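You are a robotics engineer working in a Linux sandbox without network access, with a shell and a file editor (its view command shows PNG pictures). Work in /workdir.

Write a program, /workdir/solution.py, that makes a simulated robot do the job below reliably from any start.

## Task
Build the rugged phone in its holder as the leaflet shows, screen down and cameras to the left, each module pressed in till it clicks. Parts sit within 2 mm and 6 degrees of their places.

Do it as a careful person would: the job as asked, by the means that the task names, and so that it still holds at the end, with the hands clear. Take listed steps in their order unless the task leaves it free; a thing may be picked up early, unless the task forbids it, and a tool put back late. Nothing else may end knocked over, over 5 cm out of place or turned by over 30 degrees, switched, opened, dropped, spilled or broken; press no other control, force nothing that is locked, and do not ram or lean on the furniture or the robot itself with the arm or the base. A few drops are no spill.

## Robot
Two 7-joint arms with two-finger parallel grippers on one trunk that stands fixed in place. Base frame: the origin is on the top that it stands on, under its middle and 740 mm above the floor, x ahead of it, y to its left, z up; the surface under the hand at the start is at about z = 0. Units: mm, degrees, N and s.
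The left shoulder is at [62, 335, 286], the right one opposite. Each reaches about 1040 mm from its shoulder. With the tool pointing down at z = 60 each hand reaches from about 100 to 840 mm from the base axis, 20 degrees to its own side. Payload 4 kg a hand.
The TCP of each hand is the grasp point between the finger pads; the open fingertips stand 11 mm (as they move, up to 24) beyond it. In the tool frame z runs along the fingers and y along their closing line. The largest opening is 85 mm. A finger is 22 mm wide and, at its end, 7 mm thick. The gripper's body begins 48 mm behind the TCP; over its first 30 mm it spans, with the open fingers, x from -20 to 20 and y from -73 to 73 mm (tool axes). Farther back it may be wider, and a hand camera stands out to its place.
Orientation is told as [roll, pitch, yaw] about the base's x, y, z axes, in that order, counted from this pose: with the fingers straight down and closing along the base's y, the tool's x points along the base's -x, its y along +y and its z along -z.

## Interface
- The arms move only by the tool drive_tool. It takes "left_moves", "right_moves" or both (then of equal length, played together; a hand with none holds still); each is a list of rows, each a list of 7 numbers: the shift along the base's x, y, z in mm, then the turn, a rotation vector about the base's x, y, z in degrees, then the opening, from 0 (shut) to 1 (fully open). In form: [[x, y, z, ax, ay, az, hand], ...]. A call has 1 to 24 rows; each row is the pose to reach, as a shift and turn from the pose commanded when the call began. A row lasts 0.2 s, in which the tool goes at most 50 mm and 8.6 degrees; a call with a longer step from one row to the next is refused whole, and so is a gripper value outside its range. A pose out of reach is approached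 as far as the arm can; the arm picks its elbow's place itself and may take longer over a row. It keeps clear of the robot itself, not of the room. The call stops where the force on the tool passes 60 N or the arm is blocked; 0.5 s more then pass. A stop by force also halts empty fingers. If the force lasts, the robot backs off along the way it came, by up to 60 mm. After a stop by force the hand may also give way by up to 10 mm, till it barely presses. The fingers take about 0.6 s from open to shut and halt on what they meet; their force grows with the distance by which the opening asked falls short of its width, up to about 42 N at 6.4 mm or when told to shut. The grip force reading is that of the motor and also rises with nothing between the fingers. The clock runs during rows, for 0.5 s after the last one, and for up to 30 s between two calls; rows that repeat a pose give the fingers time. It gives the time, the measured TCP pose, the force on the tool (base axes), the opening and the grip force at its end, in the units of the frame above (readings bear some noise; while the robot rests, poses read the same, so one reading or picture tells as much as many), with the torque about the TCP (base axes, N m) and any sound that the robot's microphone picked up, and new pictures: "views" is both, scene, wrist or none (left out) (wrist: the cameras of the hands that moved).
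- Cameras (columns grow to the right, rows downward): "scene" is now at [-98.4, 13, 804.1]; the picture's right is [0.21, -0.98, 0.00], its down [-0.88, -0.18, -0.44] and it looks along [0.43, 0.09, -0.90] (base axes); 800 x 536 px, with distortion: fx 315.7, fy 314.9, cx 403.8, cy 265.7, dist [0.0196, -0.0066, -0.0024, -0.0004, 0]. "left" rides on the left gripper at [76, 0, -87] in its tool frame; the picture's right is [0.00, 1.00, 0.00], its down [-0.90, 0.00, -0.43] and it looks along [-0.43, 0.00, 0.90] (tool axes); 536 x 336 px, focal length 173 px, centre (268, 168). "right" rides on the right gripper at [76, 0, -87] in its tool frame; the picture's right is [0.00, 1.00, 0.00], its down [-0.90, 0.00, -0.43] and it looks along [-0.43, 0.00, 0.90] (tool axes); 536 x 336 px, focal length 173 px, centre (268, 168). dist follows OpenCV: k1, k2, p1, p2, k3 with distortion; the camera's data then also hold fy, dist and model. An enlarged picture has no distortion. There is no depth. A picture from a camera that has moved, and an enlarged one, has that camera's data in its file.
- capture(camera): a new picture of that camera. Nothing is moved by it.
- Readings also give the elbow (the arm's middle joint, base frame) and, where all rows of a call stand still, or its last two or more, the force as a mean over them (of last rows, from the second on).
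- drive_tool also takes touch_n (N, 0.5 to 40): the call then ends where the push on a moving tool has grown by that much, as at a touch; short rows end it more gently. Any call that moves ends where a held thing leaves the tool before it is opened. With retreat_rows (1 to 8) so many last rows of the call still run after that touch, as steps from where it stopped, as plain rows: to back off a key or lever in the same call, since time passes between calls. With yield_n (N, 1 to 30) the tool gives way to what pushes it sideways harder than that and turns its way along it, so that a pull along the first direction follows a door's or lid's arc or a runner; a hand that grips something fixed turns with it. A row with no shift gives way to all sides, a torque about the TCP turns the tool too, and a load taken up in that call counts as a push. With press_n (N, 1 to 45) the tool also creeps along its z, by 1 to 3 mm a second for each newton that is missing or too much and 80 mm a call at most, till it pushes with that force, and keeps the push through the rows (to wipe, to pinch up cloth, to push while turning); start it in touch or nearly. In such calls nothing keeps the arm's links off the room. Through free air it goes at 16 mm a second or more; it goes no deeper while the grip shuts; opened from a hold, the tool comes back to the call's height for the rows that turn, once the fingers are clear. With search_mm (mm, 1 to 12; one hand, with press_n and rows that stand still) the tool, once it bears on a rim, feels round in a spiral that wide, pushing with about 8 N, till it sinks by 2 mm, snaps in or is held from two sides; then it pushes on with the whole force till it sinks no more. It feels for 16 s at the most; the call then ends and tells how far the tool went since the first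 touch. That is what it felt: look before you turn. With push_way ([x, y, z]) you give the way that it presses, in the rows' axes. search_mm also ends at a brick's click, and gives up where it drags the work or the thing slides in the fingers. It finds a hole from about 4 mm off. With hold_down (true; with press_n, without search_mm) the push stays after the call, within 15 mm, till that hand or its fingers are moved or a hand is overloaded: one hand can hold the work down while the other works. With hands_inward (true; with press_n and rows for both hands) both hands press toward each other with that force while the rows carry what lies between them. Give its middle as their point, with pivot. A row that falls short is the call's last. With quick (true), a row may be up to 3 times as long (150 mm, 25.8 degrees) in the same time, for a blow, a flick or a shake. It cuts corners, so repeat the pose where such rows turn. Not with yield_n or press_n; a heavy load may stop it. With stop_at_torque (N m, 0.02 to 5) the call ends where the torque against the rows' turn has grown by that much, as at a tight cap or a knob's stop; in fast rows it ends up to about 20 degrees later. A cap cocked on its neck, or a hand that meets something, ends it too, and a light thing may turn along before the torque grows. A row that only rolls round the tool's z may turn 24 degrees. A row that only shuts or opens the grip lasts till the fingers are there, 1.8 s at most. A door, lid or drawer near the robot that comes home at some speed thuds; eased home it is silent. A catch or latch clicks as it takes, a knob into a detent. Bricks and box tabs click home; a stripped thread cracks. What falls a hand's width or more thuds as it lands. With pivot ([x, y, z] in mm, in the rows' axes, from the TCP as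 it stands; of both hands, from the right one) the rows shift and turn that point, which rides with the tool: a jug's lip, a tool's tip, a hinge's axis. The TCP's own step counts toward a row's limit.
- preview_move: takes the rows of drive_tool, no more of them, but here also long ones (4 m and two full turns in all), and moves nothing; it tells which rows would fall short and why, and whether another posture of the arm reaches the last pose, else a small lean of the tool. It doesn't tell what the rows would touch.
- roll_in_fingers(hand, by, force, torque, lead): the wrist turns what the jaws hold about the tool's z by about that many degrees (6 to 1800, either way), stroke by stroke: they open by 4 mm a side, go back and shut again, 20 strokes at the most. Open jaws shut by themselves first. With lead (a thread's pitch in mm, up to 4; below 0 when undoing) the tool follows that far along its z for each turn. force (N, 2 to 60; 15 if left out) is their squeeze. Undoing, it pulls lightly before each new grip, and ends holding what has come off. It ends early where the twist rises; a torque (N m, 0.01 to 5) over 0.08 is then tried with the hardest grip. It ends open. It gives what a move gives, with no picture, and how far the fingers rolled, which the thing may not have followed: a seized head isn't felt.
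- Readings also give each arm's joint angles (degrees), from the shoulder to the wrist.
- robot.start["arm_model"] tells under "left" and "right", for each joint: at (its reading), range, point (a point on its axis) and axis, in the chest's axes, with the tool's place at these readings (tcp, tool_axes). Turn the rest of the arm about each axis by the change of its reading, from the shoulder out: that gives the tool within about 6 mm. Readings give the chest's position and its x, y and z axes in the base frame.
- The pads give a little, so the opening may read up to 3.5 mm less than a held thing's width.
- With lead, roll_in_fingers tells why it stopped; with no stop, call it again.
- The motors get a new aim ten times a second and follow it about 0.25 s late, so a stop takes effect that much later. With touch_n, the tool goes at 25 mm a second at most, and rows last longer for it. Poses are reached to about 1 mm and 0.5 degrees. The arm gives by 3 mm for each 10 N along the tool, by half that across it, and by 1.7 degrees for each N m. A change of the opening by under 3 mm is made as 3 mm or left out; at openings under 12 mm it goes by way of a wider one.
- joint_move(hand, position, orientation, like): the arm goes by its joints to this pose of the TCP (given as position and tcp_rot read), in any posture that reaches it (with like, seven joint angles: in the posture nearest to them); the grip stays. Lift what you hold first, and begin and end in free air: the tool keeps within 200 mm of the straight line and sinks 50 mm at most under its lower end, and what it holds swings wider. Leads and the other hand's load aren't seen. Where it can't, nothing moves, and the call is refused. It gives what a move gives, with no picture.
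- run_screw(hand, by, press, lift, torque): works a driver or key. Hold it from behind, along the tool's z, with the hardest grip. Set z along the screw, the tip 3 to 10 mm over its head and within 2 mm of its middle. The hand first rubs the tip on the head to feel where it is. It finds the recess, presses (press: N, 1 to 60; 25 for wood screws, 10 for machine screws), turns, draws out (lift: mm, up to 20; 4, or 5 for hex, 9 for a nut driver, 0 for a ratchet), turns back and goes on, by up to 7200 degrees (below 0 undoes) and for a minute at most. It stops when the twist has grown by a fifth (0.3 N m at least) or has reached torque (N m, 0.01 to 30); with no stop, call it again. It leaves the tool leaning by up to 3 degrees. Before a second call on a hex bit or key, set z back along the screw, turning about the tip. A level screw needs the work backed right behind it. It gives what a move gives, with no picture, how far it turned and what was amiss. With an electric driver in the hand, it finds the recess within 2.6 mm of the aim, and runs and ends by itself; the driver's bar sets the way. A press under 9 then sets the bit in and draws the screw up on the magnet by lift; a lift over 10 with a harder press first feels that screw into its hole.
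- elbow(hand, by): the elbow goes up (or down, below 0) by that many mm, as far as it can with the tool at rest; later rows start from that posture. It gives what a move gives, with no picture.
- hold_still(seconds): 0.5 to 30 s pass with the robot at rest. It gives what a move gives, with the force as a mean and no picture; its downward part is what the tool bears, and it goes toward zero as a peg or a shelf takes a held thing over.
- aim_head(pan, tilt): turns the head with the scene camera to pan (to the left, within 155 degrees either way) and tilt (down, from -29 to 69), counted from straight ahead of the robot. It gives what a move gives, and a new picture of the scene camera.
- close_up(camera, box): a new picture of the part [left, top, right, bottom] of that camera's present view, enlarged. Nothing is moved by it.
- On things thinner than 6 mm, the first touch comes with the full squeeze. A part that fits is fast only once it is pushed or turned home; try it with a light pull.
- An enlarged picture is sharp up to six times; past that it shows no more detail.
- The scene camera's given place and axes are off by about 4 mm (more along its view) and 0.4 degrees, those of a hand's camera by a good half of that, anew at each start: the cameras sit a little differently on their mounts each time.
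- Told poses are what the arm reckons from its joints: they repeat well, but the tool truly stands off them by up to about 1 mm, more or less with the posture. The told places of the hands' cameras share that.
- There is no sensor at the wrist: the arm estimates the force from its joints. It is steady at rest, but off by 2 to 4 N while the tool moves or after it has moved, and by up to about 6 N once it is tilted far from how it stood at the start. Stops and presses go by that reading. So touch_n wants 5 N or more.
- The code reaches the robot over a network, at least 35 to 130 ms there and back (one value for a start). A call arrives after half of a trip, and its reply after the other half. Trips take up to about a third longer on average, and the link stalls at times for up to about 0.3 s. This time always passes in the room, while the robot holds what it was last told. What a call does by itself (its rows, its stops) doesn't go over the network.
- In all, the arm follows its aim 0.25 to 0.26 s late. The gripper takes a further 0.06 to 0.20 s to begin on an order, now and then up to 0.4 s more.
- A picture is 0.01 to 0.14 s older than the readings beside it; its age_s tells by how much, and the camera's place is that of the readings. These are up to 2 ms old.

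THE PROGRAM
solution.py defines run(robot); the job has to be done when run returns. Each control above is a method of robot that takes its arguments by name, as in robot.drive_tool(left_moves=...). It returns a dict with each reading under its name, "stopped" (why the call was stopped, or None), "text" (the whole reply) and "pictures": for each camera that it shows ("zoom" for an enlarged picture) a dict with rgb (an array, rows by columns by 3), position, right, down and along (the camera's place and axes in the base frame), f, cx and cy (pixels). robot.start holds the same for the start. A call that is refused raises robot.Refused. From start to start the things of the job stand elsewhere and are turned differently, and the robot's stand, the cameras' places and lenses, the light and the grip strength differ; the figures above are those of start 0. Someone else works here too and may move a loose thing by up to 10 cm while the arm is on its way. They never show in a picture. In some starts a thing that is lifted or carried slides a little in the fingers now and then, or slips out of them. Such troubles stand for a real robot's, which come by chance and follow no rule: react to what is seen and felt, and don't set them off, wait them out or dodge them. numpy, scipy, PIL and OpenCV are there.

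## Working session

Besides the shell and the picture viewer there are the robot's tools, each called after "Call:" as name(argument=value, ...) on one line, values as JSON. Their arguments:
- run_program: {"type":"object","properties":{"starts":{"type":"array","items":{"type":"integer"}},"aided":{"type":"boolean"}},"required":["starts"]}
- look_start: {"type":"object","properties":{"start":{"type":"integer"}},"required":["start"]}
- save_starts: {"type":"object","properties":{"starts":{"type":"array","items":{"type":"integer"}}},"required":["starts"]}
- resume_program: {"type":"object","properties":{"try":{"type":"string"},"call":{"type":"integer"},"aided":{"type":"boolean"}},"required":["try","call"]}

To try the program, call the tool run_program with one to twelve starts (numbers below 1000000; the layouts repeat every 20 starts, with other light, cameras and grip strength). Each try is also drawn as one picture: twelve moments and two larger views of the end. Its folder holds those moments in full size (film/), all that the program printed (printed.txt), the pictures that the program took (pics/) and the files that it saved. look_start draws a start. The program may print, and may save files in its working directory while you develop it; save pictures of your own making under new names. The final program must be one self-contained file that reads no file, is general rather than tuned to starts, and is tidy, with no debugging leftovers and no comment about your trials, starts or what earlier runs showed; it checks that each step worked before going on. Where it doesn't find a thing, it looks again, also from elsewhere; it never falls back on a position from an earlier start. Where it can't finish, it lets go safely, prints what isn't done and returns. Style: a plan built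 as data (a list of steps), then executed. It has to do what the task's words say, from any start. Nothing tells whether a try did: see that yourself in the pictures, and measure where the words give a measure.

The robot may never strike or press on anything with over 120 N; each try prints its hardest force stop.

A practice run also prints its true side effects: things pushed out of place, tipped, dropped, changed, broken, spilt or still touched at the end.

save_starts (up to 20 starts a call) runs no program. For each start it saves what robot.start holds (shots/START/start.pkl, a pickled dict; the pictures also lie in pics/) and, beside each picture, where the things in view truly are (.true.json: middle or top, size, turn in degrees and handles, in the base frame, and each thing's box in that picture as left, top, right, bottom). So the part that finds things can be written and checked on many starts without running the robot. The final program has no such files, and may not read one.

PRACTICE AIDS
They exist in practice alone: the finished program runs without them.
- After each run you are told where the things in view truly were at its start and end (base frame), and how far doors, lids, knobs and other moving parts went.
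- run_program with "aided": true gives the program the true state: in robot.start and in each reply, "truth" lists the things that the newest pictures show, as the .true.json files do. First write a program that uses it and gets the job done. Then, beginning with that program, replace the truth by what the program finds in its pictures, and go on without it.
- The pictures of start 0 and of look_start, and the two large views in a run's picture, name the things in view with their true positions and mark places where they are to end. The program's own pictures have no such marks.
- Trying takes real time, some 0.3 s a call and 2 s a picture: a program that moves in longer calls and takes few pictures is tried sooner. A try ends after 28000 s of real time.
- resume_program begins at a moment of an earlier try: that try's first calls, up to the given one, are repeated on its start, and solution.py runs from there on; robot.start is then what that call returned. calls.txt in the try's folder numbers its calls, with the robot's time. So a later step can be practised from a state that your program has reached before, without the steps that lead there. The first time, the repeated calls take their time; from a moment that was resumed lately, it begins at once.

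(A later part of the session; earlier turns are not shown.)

```bash
cd /workdir; ls; ls runs; wc -l src/*; cat mk.sh; cat src/0_head.py src/2_vision.py
```

```text
dev
mk.sh
pics
runs
shots
solution.py
src
src_ctx2
start0
002_start0
003_start0
004_start0
005_start0
006_start15
007_start15
008_start0
008_start1
008_start12
008_start14
008_start17
008_start18
008_start3
008_start5
008_start7
008_start9
009_start15
010_start15
011_start0
011_start15
011_start3
012_start15
013_start15
014_start15
   69 src/0_head.py
  167 src/2_vision.py
  141 src/3_parts.py
  170 src/4_find.py
  219 src/5_arm.py
   51 src/6_plan.py
  280 src/7_job.py
   77 src/9_debug.py
 1174 total
#!/bin/bash
# mk.sh [RUN PART]
cd /workdir; cat src/[0-9]_*.py > solution.py
if [ -n "$1" ]; then d=$(ls -d /workdir/runs/$1*|head -1); echo "RESUME=('$d/state_$2.pkl','$2')" >> solution.py; grep "^== $2 " $d/log.txt; fi
cd /tmp; python -c "import sys; sys.path.insert(0,'/workdir'); import solution"
"""Builds the rugged phone in its holder, part by part, in the order of the leaflet.

Every part is found in pictures, gripped near the fingertips, set on its seat, looked at and then
pressed with the shut fingertips till it clicks. Lengths are in mm, angles in degrees. A part's own
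frame has u along the phone (cameras at -u), v across it and z up from the part's foot.
"""
from dataclasses import dataclass, replace
from functools import cached_property

import cv2
import numpy as np
from scipy.optimize import least_squares
from scipy.spatial.transform import Rotation


class Trouble(Exception):
    """Something that did not work out; the step may be tried again."""


# ---------------------------------------------------------------- geometry

def turn(vector):
    """The rotation matrix of a rotation vector."""
    return Rotation.from_rotvec(vector, degrees=True).as_matrix()


def turn_vector(matrix):
    return Rotation.from_matrix(matrix).as_rotvec(degrees=True)


def wrap(angle, period=360.0):
    return (angle + period / 2) % period - period / 2


class Pose:
    """A rigid frame: its origin p, and its axes as the columns of R."""

    def __init__(self, p=(0, 0, 0), R=np.eye(3)):
        self.p, self.R = np.array(p, float), np.array(R, float)

    @staticmethod
    def level(x, y, z, yaw=0.0):
        return Pose((x, y, z), turn((0, 0, yaw)))

    def __matmul__(self, other):
        return Pose(self.apply(other.p), self.R @ other.R)

    def apply(self, points):
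        return np.asarray(points, float) @ self.R.T + self.p

    def inverse(self):
        return Pose(-self.p @ self.R, self.R.T)

    def shifted(self, by):
        return Pose(self.p + by, self.R)

    def nudged(self, by):
        """This frame after a shift and a turn (six numbers) in its own axes."""
        return self @ Pose(by[:3], turn(by[3:6]))

    @property
    def yaw(self):
        return np.degrees(np.arctan2(self.R[1, 0], self.R[0, 0]))

    @property
    def tilt(self):
        return np.degrees(np.arccos(min(1.0, self.R[2, 2])))


# ---------------------------------------------------------------- pictures

class View:
    """An enlarged picture with the pose of its camera (axes: right, down, along)."""

    def __init__(self, picture, camera, tool=None, blinds=()):
        self.rgb = np.asarray(picture["rgb"], np.uint8)
        self.f = picture["f"]
        self.centre = np.array([picture["cx"], picture["cy"]])
        self.size = np.array(self.rgb.shape[1::-1])
        self.camera, self.tool = camera, tool
        self.blinds = list(blinds)

    @cached_property
    def smooth(self):
        return cv2.GaussianBlur(self.rgb.astype(np.float32), (0, 0), 0.9)

    def project(self, points):
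        local = (points - self.camera.p) @ self.camera.R
        return self.centre + self.f * local[..., :2] / np.maximum(local[..., 2:], 1.0)

    def contains(self, pixels, margin=0):
        return np.all((pixels > margin) & (pixels < self.size - margin), axis=-1)

    def sample(self, pixels):
        at = (pixels - 0.5).astype(np.float32)
        return cv2.remap(self.smooth, at[..., 0], at[..., 1], cv2.INTER_LINEAR,
                         borderMode=cv2.BORDER_REPLICATE)

    def pixels_per_mm(self, point):
        return self.f / ((point - self.camera.p) @ self.camera.R[:, 2])

    def shows(self, points, solids=()):
        """Which points lie in the picture with no finger and none of the solids before them."""
        free = self.contains(self.project(points), 4)
        for pose, half in [*self.blinds, *solids]:
            local = pose.inverse()
            start = local.apply(self.camera.p)
            ray = local.apply(points) - start
            ray[np.abs(ray) < 1e-9] = 1e-9
            a, b = (-half - start) / ray, (half - start) / ray
            enter, leave = np.minimum(a, b).max(1), np.maximum(a, b).min(1)
            free &= ~((enter < leave) & (enter < 0.998) & (leave > 0))
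        return free

    def trace(self, points, tangents):
        """Where edge points come to lie in the picture, and the directions along and across them."""
        pixels = self.project(points)
        along = self.project(points + 0.1 * tangents) - pixels
        along /= np.maximum(np.linalg.norm(along, axis=1, keepdims=True), 1e-9)
        return pixels, along, along[:, ::-1] * [1, -1]

    def find_edges(self, points, tangents, reach):
        """The nearest strong edge across each point: its pixel, its normal and whether there is one."""
        pixels, along, across = self.trace(points, tangents)
        steps = np.arange(-np.ceil(reach) - 1.5, np.ceil(reach) + 1.6, 0.5)
        line = pixels[:, None] + across[:, None] * steps[:, None]
        profile = np.mean([self.sample(line + along[:, None] * k) for k in (-2, 0, 2)], axis=0)
        slope = np.linalg.norm(profile[:, 2:] - profile[:, :-2], axis=2)
        before, middle, after, steps = slope[:, :-2], slope[:, 1:-1], slope[:, 2:], steps[2:-2]
        peaks = middle * (middle >= before) * (middle >= after) * np.exp(-(steps / reach) ** 2)
        best = (np.arange(len(points)), peaks.argmax(1))
        a, b, c = before[best], middle[best], after[best]
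        offset = steps[best[1]] + 0.25 * np.clip((a - c) / np.minimum(a - 2 * b + c, -1e-6), -1, 1)
        return pixels + across * offset[:, None], across, (peaks[best] > 0) & (b > EDGE_SLOPE)

    def edge_votes(self, points, tangents, shifts):
        """For each shift of the edge points, how many of them lie on edges of the picture."""
        across = self.trace(points, tangents)[2]
        pixels = self.project(points + shifts[:, None])
        slope = np.linalg.norm(self.sample(pixels + across) - self.sample(pixels - across), axis=2)
        return np.tanh(slope / (6 * EDGE_SLOPE)).sum(1)


EDGE_SLOPE = 3.5


def align(views, edges_at, spread, reaches):
    """Fits a model's edges to pictures.

    edges_at(x) gives points and tangents for each view; x starts at zero and is expected to stay
    within about `spread`. Returns x and the share of the points that lie on an edge.
    """
    x = np.zeros(len(spread))
    for reach in reaches:
        found = [view.find_edges(*edges, reach) for view, edges in zip(views, edges_at(x))]

        def gaps(x):
            return np.concatenate([((view.project(points) - pixels) * normals).sum(1)[good]
                                   for view, (points, _), (pixels, normals, good)
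                                   in zip(views, edges_at(x), found)])

        soft = max(0.5, reach / 4)

        def costs(x):
            gap = gaps(x)
            return np.r_[np.sign(gap) * np.sqrt(np.log1p((gap / soft) ** 2)) * EDGE_WEIGHT, x / spread]

        x = least_squares(costs, x, x_scale=spread, max_nfev=15).x
    return x, np.sum(np.abs(gaps(x)) < 1.0) / sum(len(good) for *_, good in found)


EDGE_WEIGHT = 0.7


def grid(steps, dimensions):
    """All points with these steps along each of the first axes, and zero along the others."""
    axes = np.meshgrid(*[steps] * dimensions, *[[0.0]] * (3 - dimensions))
    return np.column_stack([axis.ravel() for axis in axes])


def line_edge(start, end, count):
    start, end = np.array(start, float), np.array(end, float)
    points = start + (end - start) * ((np.arange(count) + 0.5) / count)[:, None]
    return points, np.tile((end - start) / np.linalg.norm(end - start), (count, 1))


def join(edges):
    return np.vstack([points for points, _ in edges]), np.vstack([tangents for _, tangents in edges])


def carried(pose, edges):
    return pose.apply(edges[0]), edges[1] @ pose.R.T


# ---------------------------------------------------------------- fingers

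PAD_HALF_WIDTH, PAD_LENGTH, PAD_THICKNESS, PAD_FACING, PAD_CORNER = 10.95, 37.4, 6.57, 1.58, 4.9


def tip_reach(opening):
    """How far the fingertips stand beyond the TCP."""
    return np.sqrt(57.5 ** 2 - (opening / 2 - 5.5) ** 2) - 33.2


def pad_edges(opening):
    """The edges of the finger pads that the hand camera sees, in the tool frame."""
    x, tip, root = PAD_HALF_WIDTH, tip_reach(opening), tip_reach(opening) - PAD_LENGTH
    corner_x, corner_z = x - 0.17 * PAD_CORNER, tip - 0.45 * PAD_CORNER
    edges = []
    for side in (-1, 1):
        face, seam, back = (side * (opening / 2 + depth) for depth in (0, PAD_FACING, PAD_THICKNESS))
        edges += [line_edge((x, back, tip - 6), (x, back, tip - 10), 4),
                  line_edge((x, seam, tip - 6), (x, seam, root + 2), 12),
                  line_edge((-x, face, tip - 6), (-x, face, root + 5), 12),
                  line_edge((-5, face, tip), (5, face, tip), 6),
                  line_edge((x, seam + 0.6 * side, root), (x, back - 2 * side, root), 5),
                  line_edge((corner_x, face + 0.7 * side, corner_z), (corner_x, back - 0.7 * side, corner_z), 6)]
    return join(edges)


def calibrate_mount(views, openings):
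    """The hand camera's pose in the tool frame, from pictures of the fingers at several openings."""
    told = views[0].camera
    shifts = grid(np.arange(-6, 6.1, 0.5), 3)
    votes = sum(view.edge_votes(*pad_edges(opening), shifts) for view, opening in zip(views, openings))
    rough = told.shifted(-shifts[votes.argmax()])

    def edges_at(x):
        seen = told @ rough.nudged(x).inverse()
        return [carried(seen, pad_edges(opening + slack)) for opening, slack in zip(openings, x[6:])]

    spread = np.r_[3, 3, 3, 0.4, 0.4, 0.4, np.full(len(views), 0.4)]
    x, support = align(views, edges_at, spread, (5, 3, 2, 2))
    return rough.nudged(x), support
```

```bash
cd /workdir; cat src/3_parts.py src/4_find.py
```

```text
# ---------------------------------------------------------------- what the parts look like

SILVER, GREY, DARK, BLACK = (170, 172, 182), (135, 135, 145), (58, 58, 64), (30, 30, 32)
WHITE, CREAM, GOLD, COPPER = (225, 225, 220), (210, 205, 180), (190, 155, 80), (195, 125, 70)
ORANGE, RED, LENS = (210, 120, 55), (165, 45, 42), (32, 36, 80)
OLIVE, GREEN, BLUE = (85, 108, 62), (55, 90, 72), (45, 65, 115)
BROWN, RUST, MAT = (90, 65, 25), (145, 70, 40), (25, 125, 175)
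SIGNS = (-1, 1)


@dataclass(frozen=True)
class Face:
    """A level rectangle or disc on a part. With a depth it is the top of a solid."""
    u: float
    v: float
    z: float
    length: float
    width: float
    colour: tuple = None
    depth: float = 0.0
    corner: float = 0.5
    sharp: bool = True

    @property
    def is_disc(self):
        return self.width == 0

    @property
    def half(self):
        return np.array([self.length, self.width or self.length]) / 2

    def outline(self):
        if self.is_disc:
            angle = np.linspace(0, 2 * np.pi, 48, endpoint=False)
            unit = np.c_[np.cos(angle), np.sin(angle)]
        else:
            unit = np.array([(-1, -1), (1, -1), (1, 1), (-1, 1)])
        return unit * self.half + (self.u, self.v)

    def edges(self):
        middle = np.array([self.u, self.v, self.z])
        if self.is_disc:
            angle = np.linspace(0, 2 * np.pi, int(8 + 2 * self.length), endpoint=False)
            cos, sin = np.cos(angle), np.sin(angle)
            return middle + self.length / 2 * np.c_[cos, sin, 0 * cos], np.c_[-sin, cos, 0 * cos]
        edges = []
        for along, across in (np.eye(3)[:2], np.eye(3)[1::-1]):
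            run, offset = self.half @ along[:2] - self.corner, self.half @ across[:2] * across
            if run > 0.6:
                edges += [line_edge(middle + side * offset - run * along, middle + side * offset + run * along,
                                    int(2.5 * np.sqrt(run)) + 1) for side in (-1, 1)]
        return join(edges)

    def solid(self):
        half = np.r_[self.half * (0.85 if self.is_disc else 1.0), self.depth / 2]
        return Pose((self.u, self.v, self.z - self.depth / 2)), half


def disc(u, v, z, diameter, colour=None, **more):
    return Face(u, v, z, diameter, 0, colour, **more)


def stripes(count, pitch, z, length, width, colour):
    return [Face(0, (k - (count - 1) / 2) * pitch, z, length, width, colour) for k in range(count)]


def lens(v, z, ring, glass, pupil):
    return [disc(0, v, z, ring, SILVER), disc(0, v, z, glass, BLACK), disc(0, v, z, pupil, LENS)]


def camera_faces(size, height, colour):
    top = height + 1.25
    return [Face(0, 0, height - 0.1, size - 0.13, size - 0.13, colour, height),
            disc(0, 0, top, 0.82 * size, BLACK, sharp=False), *lens(0, top, 0.685 * size, 0.49 * size, 0.211 * size)]


def pad(u, v, length, width, colour=GOLD, rim=BLACK):
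    """A seat on a circuit board: a flat pad inside a rim."""
    return [Face(u, v, 2, length + 3, width + 3, rim, sharp=False), Face(u, v, 2.05, length + 0.12, width + 0.12, colour)]


def pocket(u, v, length, width):
    """A seat on the frame's floor."""
    return [Face(u, v, 4, length + 3.4, width and width + 3.4, BLACK, sharp=False),
            Face(u, v, 4.25, length + 0.3, width and width + 0.35, GREY)]


FACES = {
    "holder": [Face(0, 0, 6, 194, 100, SILVER, corner=8, sharp=False), Face(0, 0, 20, 135.7, 47.7, DARK, 14, 2),
               *[Face(80 * end, 0, 20, 7, 27, ORANGE, sharp=False) for end in SIGNS],
               *[Face(52 * end, 36 * side, 20, 12, 7, ORANGE, sharp=False) for end in SIGNS for side in SIGNS]],
    "frame": [Face(0, 0, 3.8, 151.8, 63.8, GREY, 3.8, 11), *pocket(-67.5, 17.5, 8, 11), *pocket(-67.5, 0, 8, 14),
              *pocket(-67.5, -18, 9, 0), *pocket(-35.5, 0, 48, 52), *pocket(18, 0, 52, 48),
              *pocket(58.5, 13, 21, 22), *pocket(58.5, -13, 21, 22),
              Face(-35.5, 0, 4.05, 30, 34, ORANGE), Face(18, 0, 4.05, 44, 40, DARK)],
    "antenna": [Face(0, 0, 4.85, 7.9, 10.9, CREAM, 4.85, 1), *stripes(3, 3, 5.15, 6, 1.3, GOLD)],
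    "earpiece": [Face(0, 0, 4.9, 7.95, 13.95, DARK, 4.9, 1), Face(0, 0, 5.05, 6, 11, SILVER),
                 *stripes(5, 1.8, 5.15, 4, 1, BLACK)],
    "motor": [disc(0, 0, 4.1, 9, SILVER, depth=4.1), disc(0, 0, 4.25, 6.9, DARK)],
    "board": [Face(0, 0, 1.85, 47.7, 51.8, GREEN, 1.85, 1), *pad(-15.5, 16, 9, 9), *pad(-15.5, 0, 11, 11),
              *pad(-15.5, -17, 13, 13), *pad(4, 17, 14.4, 12.2, BLACK, SILVER), *pad(4, -17, 14, 12, GOLD, SILVER),
              *pad(19, 12, 6, 10), *pad(19, -14, 6, 10), Face(4, 1, 6, 13.9, 13, SILVER, 4, 1)],
    "speaker": [Face(0, 0, 5.3, 20.6, 21.7, DARK, 5.3, 3), Face(0, 0, 6.1, 15, 17, SILVER, corner=2),
                *stripes(7, 1.857, 6.15, 10, 1, BLACK)],
    "charge": [Face(0, 0, 1.85, 20.7, 21.8, BLUE, 1.85, 1), *pad(-5.5, -1, 6, 10),
               Face(5.5, 0, 5, 9, 11, SILVER, 3, sharp=False)],
    "card": [Face(0, 0, 3.85, 13.9, 11.9, WHITE, 3.85, 1), Face(0, 0, 4.1, 9, 7, GOLD),
             *stripes(3, 2.33, 4.15, 9, 1.3, BROWN)],
    "shield": [Face(0, 0, 3.85, 13.9, 11.9, COPPER, 3.85, 1),
               *[disc(4 * end, 3 * side, 4.1, 1.15, BLACK) for end in SIGNS for side in SIGNS]],
    "small": camera_faces(9, 5, DARK),
    "medium": camera_faces(11, 5.5, GOLD),
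    "large": camera_faces(13, 6, SILVER),
    "cell": [Face(0, 0, 5.7, 51.6, 47.7, DARK, 5.7, 2), Face(-22, -13.95, 6.05, 7.5, 10.6, GOLD),
             Face(6, -10, 6.3, 26.4, 22.5), Face(-9, 18.7, 6, 28, 4.4, GREY, sharp=False),
             Face(0, 11.5, 6, 44, 4, (100, 100, 102), sharp=False)],
    "ribbon": [Face(0, 0, 5.65, 63.5, 9.1, ORANGE), Face(0, 0, 7.7, 13.9, 9.1, ORANGE, 2),
               *[Face(34.75 * end, 0, 7, 6, 10, DARK, 7, sharp=False) for end in SIGNS],
               *[Face(34.7 * end, 0, 7.15, 5, 9, SILVER) for end in SIGNS]],
    "link": [Face(3, 0, 5.4, 12.1, 8.1, RED, 1), Face(-6, 0, 7, 6, 10, RED, 7, sharp=False),
             Face(-6, 0, 7.15, 5, 9, SILVER)],
    "coil": [Face(0, 0, 2.4, 25.9, 21.95, DARK, 2.4, 1), disc(0, 0, 3, 18.35, ORANGE), disc(0, 0, 3, 7.85, DARK)],
    "cover": [Face(0, 0, 11.6, 151.4, 63.4, OLIVE, 11.6, 11), disc(-51, 16, 12.1, 7.55, DARK),
              disc(-51, 0, 12.1, 9.25, DARK), disc(-51, -17, 12.1, 10.9, DARK), Face(-51, 0, 12.2, 18.4, 50.6),
              disc(-24, 0, 12.1, 12.7), Face(28, 0, 12.2, 50.4, 18.5)],
    "grip": [Face(0, 0, 3.85, 49.8, 17.9, ORANGE, 3.85, 4), *stripes(4, 2.5, 4.1, 36, 1.33, RUST)],
    "reader": [disc(0, 0, 4, 12, GOLD, depth=4), disc(0, 0, 4.1, 10, BLACK)],
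    "window": [Face(0, 0, 3.8, 17.9, 49.8, DARK, 3.8, 4),
               *[face for v in (-16.45, 0, 16.45) for face in lens(v, 4.2, 10.8, 7.75, 3.3)]],
}

# The turn after which a part looks the same again; a round one has none of its own.
SYMMETRY = {"holder": 180, "antenna": 180, "earpiece": 180, "speaker": 180, "card": 180, "shield": 180,
            "ribbon": 180, "coil": 180, "grip": 180, "window": 180, "small": 90, "medium": 90, "large": 90,
            "motor": 1, "reader": 1}


def moved(faces, by):
    return [replace(face, u=face.u + by[0], v=face.v + by[1], z=face.z + by[2]) for face in faces]


# ---------------------------------------------------------------- finding a part

class Model:
    """The faces of a part as edges to fit, solids that hide, and a drawing to search for."""

    def __init__(self, faces, symmetry=360):
        self.faces, self.symmetry = faces, symmetry
        self.edges = join([face.edges() for face in faces if face.sharp])
        self.solids = [(pose, half - 0.15) for pose, half in (face.solid() for face in faces if face.depth)]
        outline = np.vstack([face.outline() for face in faces])
        self.half = np.abs(outline).max(0)
        self.top = max(face.z for face in faces)
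        self.level = float(np.median(self.edges[0][:, 2]))
        self.radius = float(np.linalg.norm(outline, axis=1).max())
        self.size = 2 * np.sqrt(self.half.prod())

    def corners(self, pose, margin=0.0):
        box = [(u, v, z) for u in SIGNS for v in SIGNS for z in (0, 1)] * np.r_[self.half + margin, self.top]
        return pose.apply(box)

    def solids_at(self, pose):
        return [(pose @ middle, half) for middle, half in self.solids]

    def drawing(self, yaw, step):
        """The part seen from above on a mat, and where it covers the mat."""
        fine, reach = 4, int(self.radius / step) + 5
        size = (2 * reach + 1) * fine
        image = np.full((size, size, 4), (*MAT, 0), np.uint8)
        for face in self.faces:
            if face.colour:
                corners = face.outline() @ turn((0, 0, yaw))[:2, :2].T * fine / step + (size - 1) / 2
                cv2.fillConvexPoly(image, np.round(corners * 16).astype(np.int32), (*face.colour, 255), shift=4)
        image = cv2.resize(image, (size // fine,) * 2, interpolation=cv2.INTER_AREA).astype(np.float32)
        return np.ascontiguousarray(image[..., :3]), image[..., 3] / 255


def top_view(views, centre, reach, step):
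    """The pictures laid on a level plane round the centre, with x along the columns and y along the rows."""
    x, y = (np.arange(-int(r / step), int(r / step) + 1) * step for r in np.broadcast_to(reach, 2))
    points = np.stack(np.broadcast_arrays(x[None], y[:, None], 0.0), axis=-1) + centre
    image, border = np.zeros(points.shape, np.float32), np.ones(points.shape[:2])
    for view in views:
        if view.contains(view.project(points[::4, ::4])).any():
            pixels = view.project(points)
            inside = np.minimum(pixels, view.size - pixels).min(2)
            source = cv2.GaussianBlur(view.rgb, (0, 0), 0.4 * step * view.pixels_per_mm(centre))
            at = (pixels - 0.5).astype(np.float32)
            image[inside > border] = cv2.remap(source, at[..., 0], at[..., 1], cv2.INTER_LINEAR)[inside > border]
            border = np.maximum(border, inside)
    return image, points


def edge_field(image):
    """The direction of the edges at each pixel, whichever of their sides is the brighter."""
    smooth = cv2.GaussianBlur(image, (0, 0), 0.7)
    dx, dy = (cv2.Sobel(smooth, cv2.CV_32F, *order) / 8 for order in ((1, 0), (0, 1)))
    energy = (dx * dx + dy * dy).sum(2, keepdims=True)
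    return np.dstack([(dx * dx - dy * dy).sum(2), (2 * dx * dy).sum(2)]) / (energy + 150)


def likeness(model, image, yaws, step):
    """For each pixel, how like the part its colours and edges are (1 at best), and at which yaw."""
    def correlate(a, b):
        return cv2.filter2D(a, -1, b, borderType=cv2.BORDER_CONSTANT)

    field = edge_field(image)
    sums, squares, energy = image.sum(2), (image ** 2).sum(2), (field ** 2).sum(2)
    scores = []
    for yaw in yaws:
        drawing, cover = model.drawing(yaw, step)
        inner = cv2.erode(cover, np.ones((3, 3))) + 0.2 * cover
        outer = cv2.dilate(cover, np.ones((5, 5)))
        count = 3 * inner.sum()
        colours = cv2.GaussianBlur(drawing, (0, 0), 0.6)
        colours -= (colours.sum(2) * inner).sum() / count
        variance = correlate(squares, inner) - correlate(sums, inner) ** 2 / count
        colour = sum(correlate(image[..., k], colours[..., k] * inner) for k in range(3))
        colour /= np.sqrt((np.maximum(variance, 0) + 30 * count) * ((colours ** 2).sum(2) * inner).sum())
        lines = edge_field(drawing)
        shape = sum(correlate(field[..., k], lines[..., k] * outer) for k in range(2))
        shape /= np.sqrt((correlate(energy, outer) + 0.02 * outer.sum()) * ((lines ** 2).sum(2) * outer).sum())
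        scores.append((colour + shape) / 2)
    return np.max(scores, axis=0), np.asarray(yaws)[np.argmax(scores, axis=0)]


def search(model, views, centre, reach, yaws, step, count=1):
    """The likeliest poses of a part whose foot is within reach of the centre, each with its score."""
    margin = model.radius + 4 * step
    image, points = top_view(views, np.add(centre, (0, 0, model.level)), np.add(reach, margin), step)
    score, yaw = likeness(model, image, yaws, step)
    score[np.any(np.abs(points - centre)[..., :2] > np.add(reach, step), axis=2)] = -1
    found = []
    for _ in range(count):
        best = np.unravel_index(score.argmax(), score.shape)
        found.append((float(score[best]), Pose.level(*points[best][:2], centre[2], yaw[best])))
        score[np.linalg.norm(points - points[best], axis=2) < model.half.min()] = -1
    return found


def candidates(model, views, centre, reach, count=5):
    """Searches a wide area at any yaw, first roughly and then finely."""
    rough, fine = max(1.0, model.size / 22), max(0.45, model.size / 50)
    turn_step = float(np.clip(np.degrees(2.5 * rough / model.radius), 6, 22.5))
    found = []
    for _, pose in search(model, views, centre, reach, np.arange(0, model.symmetry, turn_step), rough, count):
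        yaws = np.add.outer(np.arange(0, model.symmetry, 90), np.linspace(-0.7, 0.7, 5) * turn_step)
        found += search(model, views, pose.p, 2 * rough, yaws.ravel() + pose.yaw, fine)
    return found


def blue_mats(views, centre, reach):
    """The middle and the reach of each large blue patch."""
    step = 4.0
    image, points = top_view(views, centre, reach, step)
    blue = (image[..., 2] > 1.5 * image[..., 0] + 15).astype(np.uint8)
    boxes = [(points[y, x], points[y + rows - 1, x + columns - 1])
             for x, y, columns, rows, area in cv2.connectedComponentsWithStats(blue)[2][1:] if area * step ** 2 > 9000]
    return [((low + high)[:2] / 2, (high - low)[:2] / 2) for low, high in boxes]


def visible_edges(model, pose, view):
    points, tangents = model.edges
    seen = view.shows(pose.apply(points), model.solids_at(pose))
    if seen.sum() < 8:
        raise Trouble("it is out of sight")
    return points[seen], tangents[seen]


def best_shift(model, pose, view, shifts):
    """The pose after that one of the shifts which lays most of the model's edges on the picture's."""
    votes = view.edge_votes(*carried(pose, visible_edges(model, pose, view)), shifts)
    return pose.shifted(shifts[votes.argmax()])


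def fit(model, pose, views, spread):
    """The pose at which the model's edges lie best on the pictures, and the share of them that do."""
    edges = [visible_edges(model, pose, view) for view in views]
    x, support = align(views, lambda x: [carried(pose.nudged(x), part) for part in edges],
                       np.array(spread, float), (5, 3, 2))
    return pose.nudged(x), support


def fit_level(model, pose, view, reach, spread=(1, 1, 0.4, 1.5, 1.5, 2.5)):
    """Fits a thing of known height that lies within reach of the pose."""
    return fit(model, best_shift(model, pose, view, grid(np.arange(-reach, reach + 0.1, 0.3), 2)), [view], spread)


def fit_height(model, pose, views, reach, spread=(1, 1, 1, 1.5, 1.5, 1.5)):
    """Fits a thing whose pose agrees with the first view, and whose height is within reach of it."""
    ray = pose.apply((0, 0, model.level)) - views[0].camera.p
    shifts = np.outer(np.arange(-reach, reach + 0.1, 0.3), ray / ray[2])
    return fit(model, best_shift(model, pose, views[1], shifts), views, spread)


def slid_to_height(pose, point, view, height):
    """The pose, moved along the line of sight to one of its points till that point is at a known height."""
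    seen = pose.apply(point)
    ray = seen - view.camera.p
    return pose.shifted(ray * (height - seen[2]) / ray[2])


def levelled(pose, point, view, foot):
    """The level pose with its foot at a known height that shows a point where the given pose shows it."""
    seen = slid_to_height(pose, point, view, foot + point[2]).apply(point)
    return Pose.level(*seen, pose.yaw) @ Pose(np.negative(point))


MODELS = {name: Model(faces, SYMMETRY.get(name, 360)) for name, faces in FACES.items()}
```

```bash
cd /workdir; cat src/5_arm.py src/6_plan.py
```

```text
# ---------------------------------------------------------------- the arms

FULL_OPENING = 85.0
FINGERS_DOWN = np.diag([-1.0, 1.0, -1.0])
UPPER_ARM, FOREARM, WRIST_BEHIND_TCP = 420.8, 314.3, 309.5
WRIST_RANGE = (247.0, 722.0)
TWIST_SLACK = 25.0
TRAVEL_HEIGHT = 125.0


def tool_pose(position, yaw, lean=(0, 0)):
    """The tool pointing down, turned by yaw and then leant about its own x and y."""
    return Pose(position, turn((0, 0, yaw)) @ FINGERS_DOWN @ turn((*lean, 0)))


def yaw_and_lean(pose):
    """The reverse of tool_pose."""
    down = np.array([0, 0, -1.0]) @ pose.R
    axis = np.cross(down, (0, 0, 1))
    lean = axis * np.degrees(np.arctan2(np.linalg.norm(axis), down[2])) / max(np.linalg.norm(axis), 1e-9)
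    return Pose(R=pose.R @ turn(-lean) @ FINGERS_DOWN).yaw, lean[:2]


def at_height(pose, z):
    return Pose((*pose.p[:2], z), pose.R)


def camera_pose(picture):
    axes = np.column_stack([picture["right"], picture["down"], picture["along"]])
    return Pose(picture["position"], Rotation.from_matrix(axes).as_matrix())


class Arm:
    """One arm with its gripper and its hand camera."""

    def __init__(self, robot, side):
        self.robot, self.side = robot, side
        self.reading = robot.start
        self.aim, self.opening_aim = self.pose, FULL_OPENING
        self.parked = False
        model = robot.start["arm_model"][side]
        self.shoulder = np.array([*model["point"][0][:2], model["point"][1][2]]) + robot.start["chest position"]
        self.swing_sign, self.roll_sign = np.sign(model["axis"][0][2]), np.sign(model["axis"][6][2])
        self.wide_picture = robot.start["pictures"][side]
        self.told_mount = self.mount = self.pose.inverse() @ camera_pose(self.wide_picture)
        self.sounds = ""

    @property
    def pose(self):
        angles = self.reading[self.side + "_tcp_rot"]
        return Pose(self.reading[self.side + "_position"],
                    Rotation.from_euler("xyz", angles, degrees=True).as_matrix() @ FINGERS_DOWN)

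    @property
    def opening(self):
        return self.reading[self.side + "_opening"]

    @property
    def push(self):
        return self.reading[self.side + "_wrist_force"][2]

    def holds(self, width):
        return self.reading[self.side + "_finger_force"] > 8 and -2.5 < self.opening - width < 2

    # ---- reach

    def wrist(self, pose):
        return pose.apply((0, 0, -WRIST_BEHIND_TCP)) - self.shoulder

    def within_reach(self, pose):
        """The pose, leant about the fingertips by no more than it takes to be reached."""
        x, y, _ = self.wrist(pose)
        axis = np.array([-y, x, 0]) / np.hypot(x, y) * np.sign(np.mean(WRIST_RANGE) - np.hypot(x, y))
        tips = Pose(pose.apply((0, 0, tip_reach(10))))
        for angle in np.arange(0, 30, 0.5):
            leant = tips @ Pose(R=turn(axis * angle)) @ tips.inverse() @ pose
            if WRIST_RANGE[0] <= np.linalg.norm(self.wrist(leant)) <= WRIST_RANGE[1]:
                break
        return leant

    def polar(self, pose):
        """A pose as the wrist's radius and bearing from the shoulder, height, twist and lean.

        The last joint runs from end to end as the twist goes from 0 to 360.
        """
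        x, y, _ = self.wrist(pose)
        bearing = np.degrees(np.arctan2(y, x))
        yaw, lean = yaw_and_lean(pose)
        return np.r_[np.hypot(x, y), bearing, pose.p[2], (yaw - bearing) % 360, lean]

    def from_polar(self, radius, bearing, height, twist, *lean):
        R = tool_pose((0, 0, 0), twist + bearing, lean).R
        position = self.shoulder + turn((0, 0, bearing))[:, 0] * radius + WRIST_BEHIND_TCP * R[:, 2]
        return Pose((*position[:2], height), R)

    def upright_posture(self, pose):
        """The joint angles that reach a pose with the elbow straight above the line to the wrist."""
        radius, bearing, _, twist = self.polar(pose)[:4]
        wrist = self.wrist(pose)
        bend = np.arccos(np.clip((wrist @ wrist - UPPER_ARM ** 2 - FOREARM ** 2) / (2 * UPPER_ARM * FOREARM), -1, 1))
        lift = np.arctan2(radius, wrist[2]) - np.arctan2(FOREARM * np.sin(bend), UPPER_ARM + FOREARM * np.cos(bend))
        lift, bend = np.degrees([lift, bend])
        return [self.swing_sign * bearing, lift, 0, bend, 0, 180 - lift - bend, self.roll_sign * (twist - 180)]

    def path_to(self, target, stride):
        """Poses along an arc round the shoulder, which stays in reach where both of its ends are."""
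        start, end = self.polar(self.aim), self.polar(target)
        by_joint = 180 + self.roll_sign * self.reading[self.side + "_joint angles"][6]
        start[3] = by_joint + wrap(start[3] - by_joint)
        short_way = start[3] + wrap(end[3] - start[3])
        if -TWIST_SLACK < short_way < 360 + TWIST_SLACK or abs(short_way - start[3]) < 10:
            end[3] = short_way
        change = end - start
        length = max(np.linalg.norm(target.p - self.aim.p), np.radians(abs(change[1])) * max(start[0], end[0]))
        angle = abs(change[1] + change[3]) + np.linalg.norm(change[4:])
        count = int(max(length / stride, angle / 7.5)) + 1
        return [self.from_polar(*(start + change * k / count)) for k in range(1, count + 1)]

    # ---- motion

    def drive(self, poses, opening=None, **options):
        """Plays poses as rows; the aim is what the robot was last told."""
        self.opening_aim = self.opening_aim if opening is None else float(np.clip(opening, 0, FULL_OPENING))
        rows = [[*map(float, pose.p - self.aim.p), *map(float, turn_vector(pose.R @ self.aim.R.T)),
                 self.opening_aim / FULL_OPENING] for pose in poses]
        self.reading = self.robot.drive_tool(**{self.side + "_moves": rows}, **options)
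        self.aim = poses[-1]
        self.sounds += str(self.reading.get("heard") or "")
        if self.reading["stopped"] or "out of reach" in self.reading["text"]:
            self.aim = self.pose
            raise Trouble(f"the {self.side} arm did not finish a move: {self.reading['stopped'] or 'out of reach'}")

    def go(self, target, opening=None, stride=30.0, **options):
        self.parked = False
        poses = self.path_to(target, stride) + [target]
        for first in range(0, len(poses), 20):
            self.drive(poses[first:first + 20], opening, **options)

    def settle(self, target):
        """Makes up for what the arm falls short of a pose by."""
        for _ in range(4):
            miss = target.p - self.pose.p
            if np.linalg.norm(miss * (1, 1, 0.7)) < 0.3:
                break
            self.drive([self.aim.shifted(np.clip(0.8 * miss, -0.6, 0.6))] * 3)

    def set_opening(self, opening):
        self.drive([self.aim] * 3, opening)

    def travel(self, target):
        """Takes the empty hand to a pose high over the table, into the upright posture."""
        if self.aim.p[2] < TRAVEL_HEIGHT - 5:
            self.go(self.within_reach(at_height(self.aim, TRAVEL_HEIGHT)))
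        angles = Rotation.from_matrix(target.R @ FINGERS_DOWN).as_euler("xyz", degrees=True)
        self.parked = False
        try:
            self.reading = self.robot.joint_move(hand=self.side, position=target.p.tolist(), orientation=angles.tolist(),
                                                 like=[float(angle) for angle in self.upright_posture(target)])
        except self.robot.Refused:
            self.go(target)
            return
        self.aim = target
        if self.reading["stopped"]:
            self.aim = self.pose
            raise Trouble(f"the {self.side} arm did not finish a move: {self.reading['stopped']}")

    def park(self):
        """Up and out of the other arm's way, with the camera looking down on the table."""
        if not self.parked:
            self.travel(self.from_polar(290, -5 * np.sign(self.shoulder[1]), 510, 180, 0, 0))
            self.parked = True

    # ---- the hand camera

    def finger_blinds(self):
        """Boxes round the fingers and the palm, in the tool frame."""
        gap, tip = self.opening / 2, tip_reach(self.opening)
        boxes = [((0, 0, -75), (21, 75, 28))]
        for side in SIGNS:
            boxes += [((0, side * (gap + 3.5), tip - 20), (11.3, 3.8, 20.3)),
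                      ((0, side * (gap + 12), tip - 42), (14, 10, 30)),
                      ((0, side * (0.85 * gap + 22), -35), (20, 0.15 * gap + 20, 22))]
        return [(Pose(middle), np.array(half)) for middle, half in boxes]

    def look(self, points, load=()):
        """An enlarged picture that holds these points. The load is boxes in the tool frame that hide."""
        wide = View(self.wide_picture, self.pose @ self.mount)
        pixels = np.clip(wide.project(np.asarray(points, float)), 0, wide.size)
        low, high = pixels.min(0), pixels.max(0)
        size = wide.size * np.clip(np.max((high - low) / wide.size), 1 / 6, 1)
        corner = np.clip((low + high - size) / 2, 0, wide.size - size)
        picture = self.robot.close_up(camera=self.side, box=np.r_[corner, corner + size].tolist())["pictures"]["zoom"]
        tool = camera_pose(picture) @ self.told_mount.inverse()
        return View(picture, tool @ self.mount, tool,
                    [(tool @ pose, half) for pose, half in [*self.finger_blinds(), *load]])

    def scan(self, centre, reach, tile):
        """Pictures that between them cover a rectangle of the table, none much larger than the tile."""
        counts = np.ceil(2 * np.asarray(reach) / tile).astype(int)
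        half = reach / counts
        corners = np.array([(i, j) for i in SIGNS for j in SIGNS]) * (half + 10)
        return [self.look(np.c_[centre - reach + half * (2 * np.array(cell) + 1) + corners, np.full(4, 15.0)])
                for cell in np.ndindex(*counts)]

    def calibrate(self):
        """Finds out how the camera sits on the hand, by looking at the fingers."""
        views, openings = [], []
        for opening in (13, 43, FULL_OPENING):
            self.set_opening(opening)
            view = self.look(self.pose.apply(pad_edges(self.opening)[0] * (1.6, 1.15, 1.15)))
            view.camera = self.mount
            views.append(view)
            openings.append(self.opening)
        mount, support = calibrate_mount(views, openings)
        if support < 0.6:
            raise Trouble(f"the {self.side} camera does not show its fingers")
        self.mount = mount


# ---------------------------------------------------------------- the plan

@dataclass(frozen=True)
class Step:
    """One part to be fitted."""
    part: str
    title: str
    seat: tuple         # where its foot belongs, in the frame of the phone
    closing: str        # the axis of the part along which the fingers close
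    width: float        # its width along that axis
    tips: tuple         # the point between the fingertips, in the frame of the part
    clear: float        # how far above the seat the fingertips must stay, for what stands round it
    presses: tuple      # the points on its top to be pressed
    clicks: bool = True

    @property
    def model(self):
        return MODELS[self.part]

    def tool_at(self, point, opening, flip):
        """The tool with its fingertips at a point, in the frame of the part."""
        return tool_pose(np.add(point, (0, 0, tip_reach(opening))), flip + (90 if self.closing == "u" else 0))

    def grasp(self, flip):
        return self.tool_at(self.tips, self.width, flip)


PLAN = [
    Step("frame", "screen frame", (0, 0, 0), "v", 64, (0, 0, -3), -9, ((10, 0, 4),), clicks=False),
    Step("antenna", "antenna block", (-67.5, 17.5, 4), "u", 8, (0, 0, 1.3), 2.4, ((0, 0, 5),)),
    Step("earpiece", "earpiece", (-67.5, 0, 4), "u", 8, (0, 0, 1.3), 2.4, ((0, 0, 5),)),
    Step("motor", "coin motor", (-67.5, -18, 4), "u", 9, (0, 0, 0.4), 1.4, ((0, -1, 4.2),)),
    Step("board", "main board", (-35.5, 0, 4), "v", 52, (8, 0, -0.8), 1.4, ((4, 1, 6),)),
    Step("speaker", "loudspeaker", (58.5, -13, 4), "u", 21, (0, 0, 1.4), 2.4, ((0, 0, 6),)),
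    Step("charge", "charge board", (58.5, 13, 4), "u", 21, (0, 4.5, -0.8), 1.4, ((3, 0, 5.5),)),
    Step("card", "card module", (-31.5, -17, 6), "u", 14, (0, -2, 0.4), 1.4, ((0, -1, 4),)),
    Step("shield", "copper shield", (-31.5, 17, 6), "u", 14, (0, 3.5, 0.4), 1.4, ((0, 1, 4),)),
    Step("small", "small camera", (-51, 16, 6), "u", 9, (0, 0, 2), 4.2, ((0, 0, 6.2),)),
    Step("medium", "medium camera", (-51, 0, 6), "u", 11, (0, 0, 2.5), 4.2, ((0, 0, 6.7),)),
    Step("large", "large camera", (-51, -17, 6), "u", 13, (0, 0, 3), 4.2, ((0, 0, 7.2),)),
    Step("cell", "cell", (18, 0, 4), "v", 48, (0, 0, 2), 2.4, ((0, 0, 6.2),)),
    Step("ribbon", "bridge ribbon", (18.25, 12, 6), "v", 9, (0, 0, 4.4), 5.0, ((0, 0, 7.7),)),
    Step("link", "power link", (-10.5, -14, 6), "v", 10, (-6, 0, 3.4), 4.2, ((-5, 0, 7.1),)),
    Step("coil", "charging coil", (24, -10, 10), "u", 26, (0, -2, -0.3), 0.6, ((0, 0, 3),)),
    Step("cover", "back cover", (0, 0, 4), "v", 64, (0, 0, 6.5), 2, ((0, 0, 12),)),
    Step("grip", "finger grip", (28, 0, 16), "v", 18, (0, 0, 0.4), 1.4, ((0, 0, 4),)),
    Step("reader", "fingerprint reader", (-24, 0, 16), "v", 12, (0, 0, 0.4), 1.4, ((0, 0, 4),)),
    Step("window", "camera window", (-51, 0, 16), "u", 18, (0, 0, 0.4), 1.4, ((0, 0, 4.2),)),
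]
```

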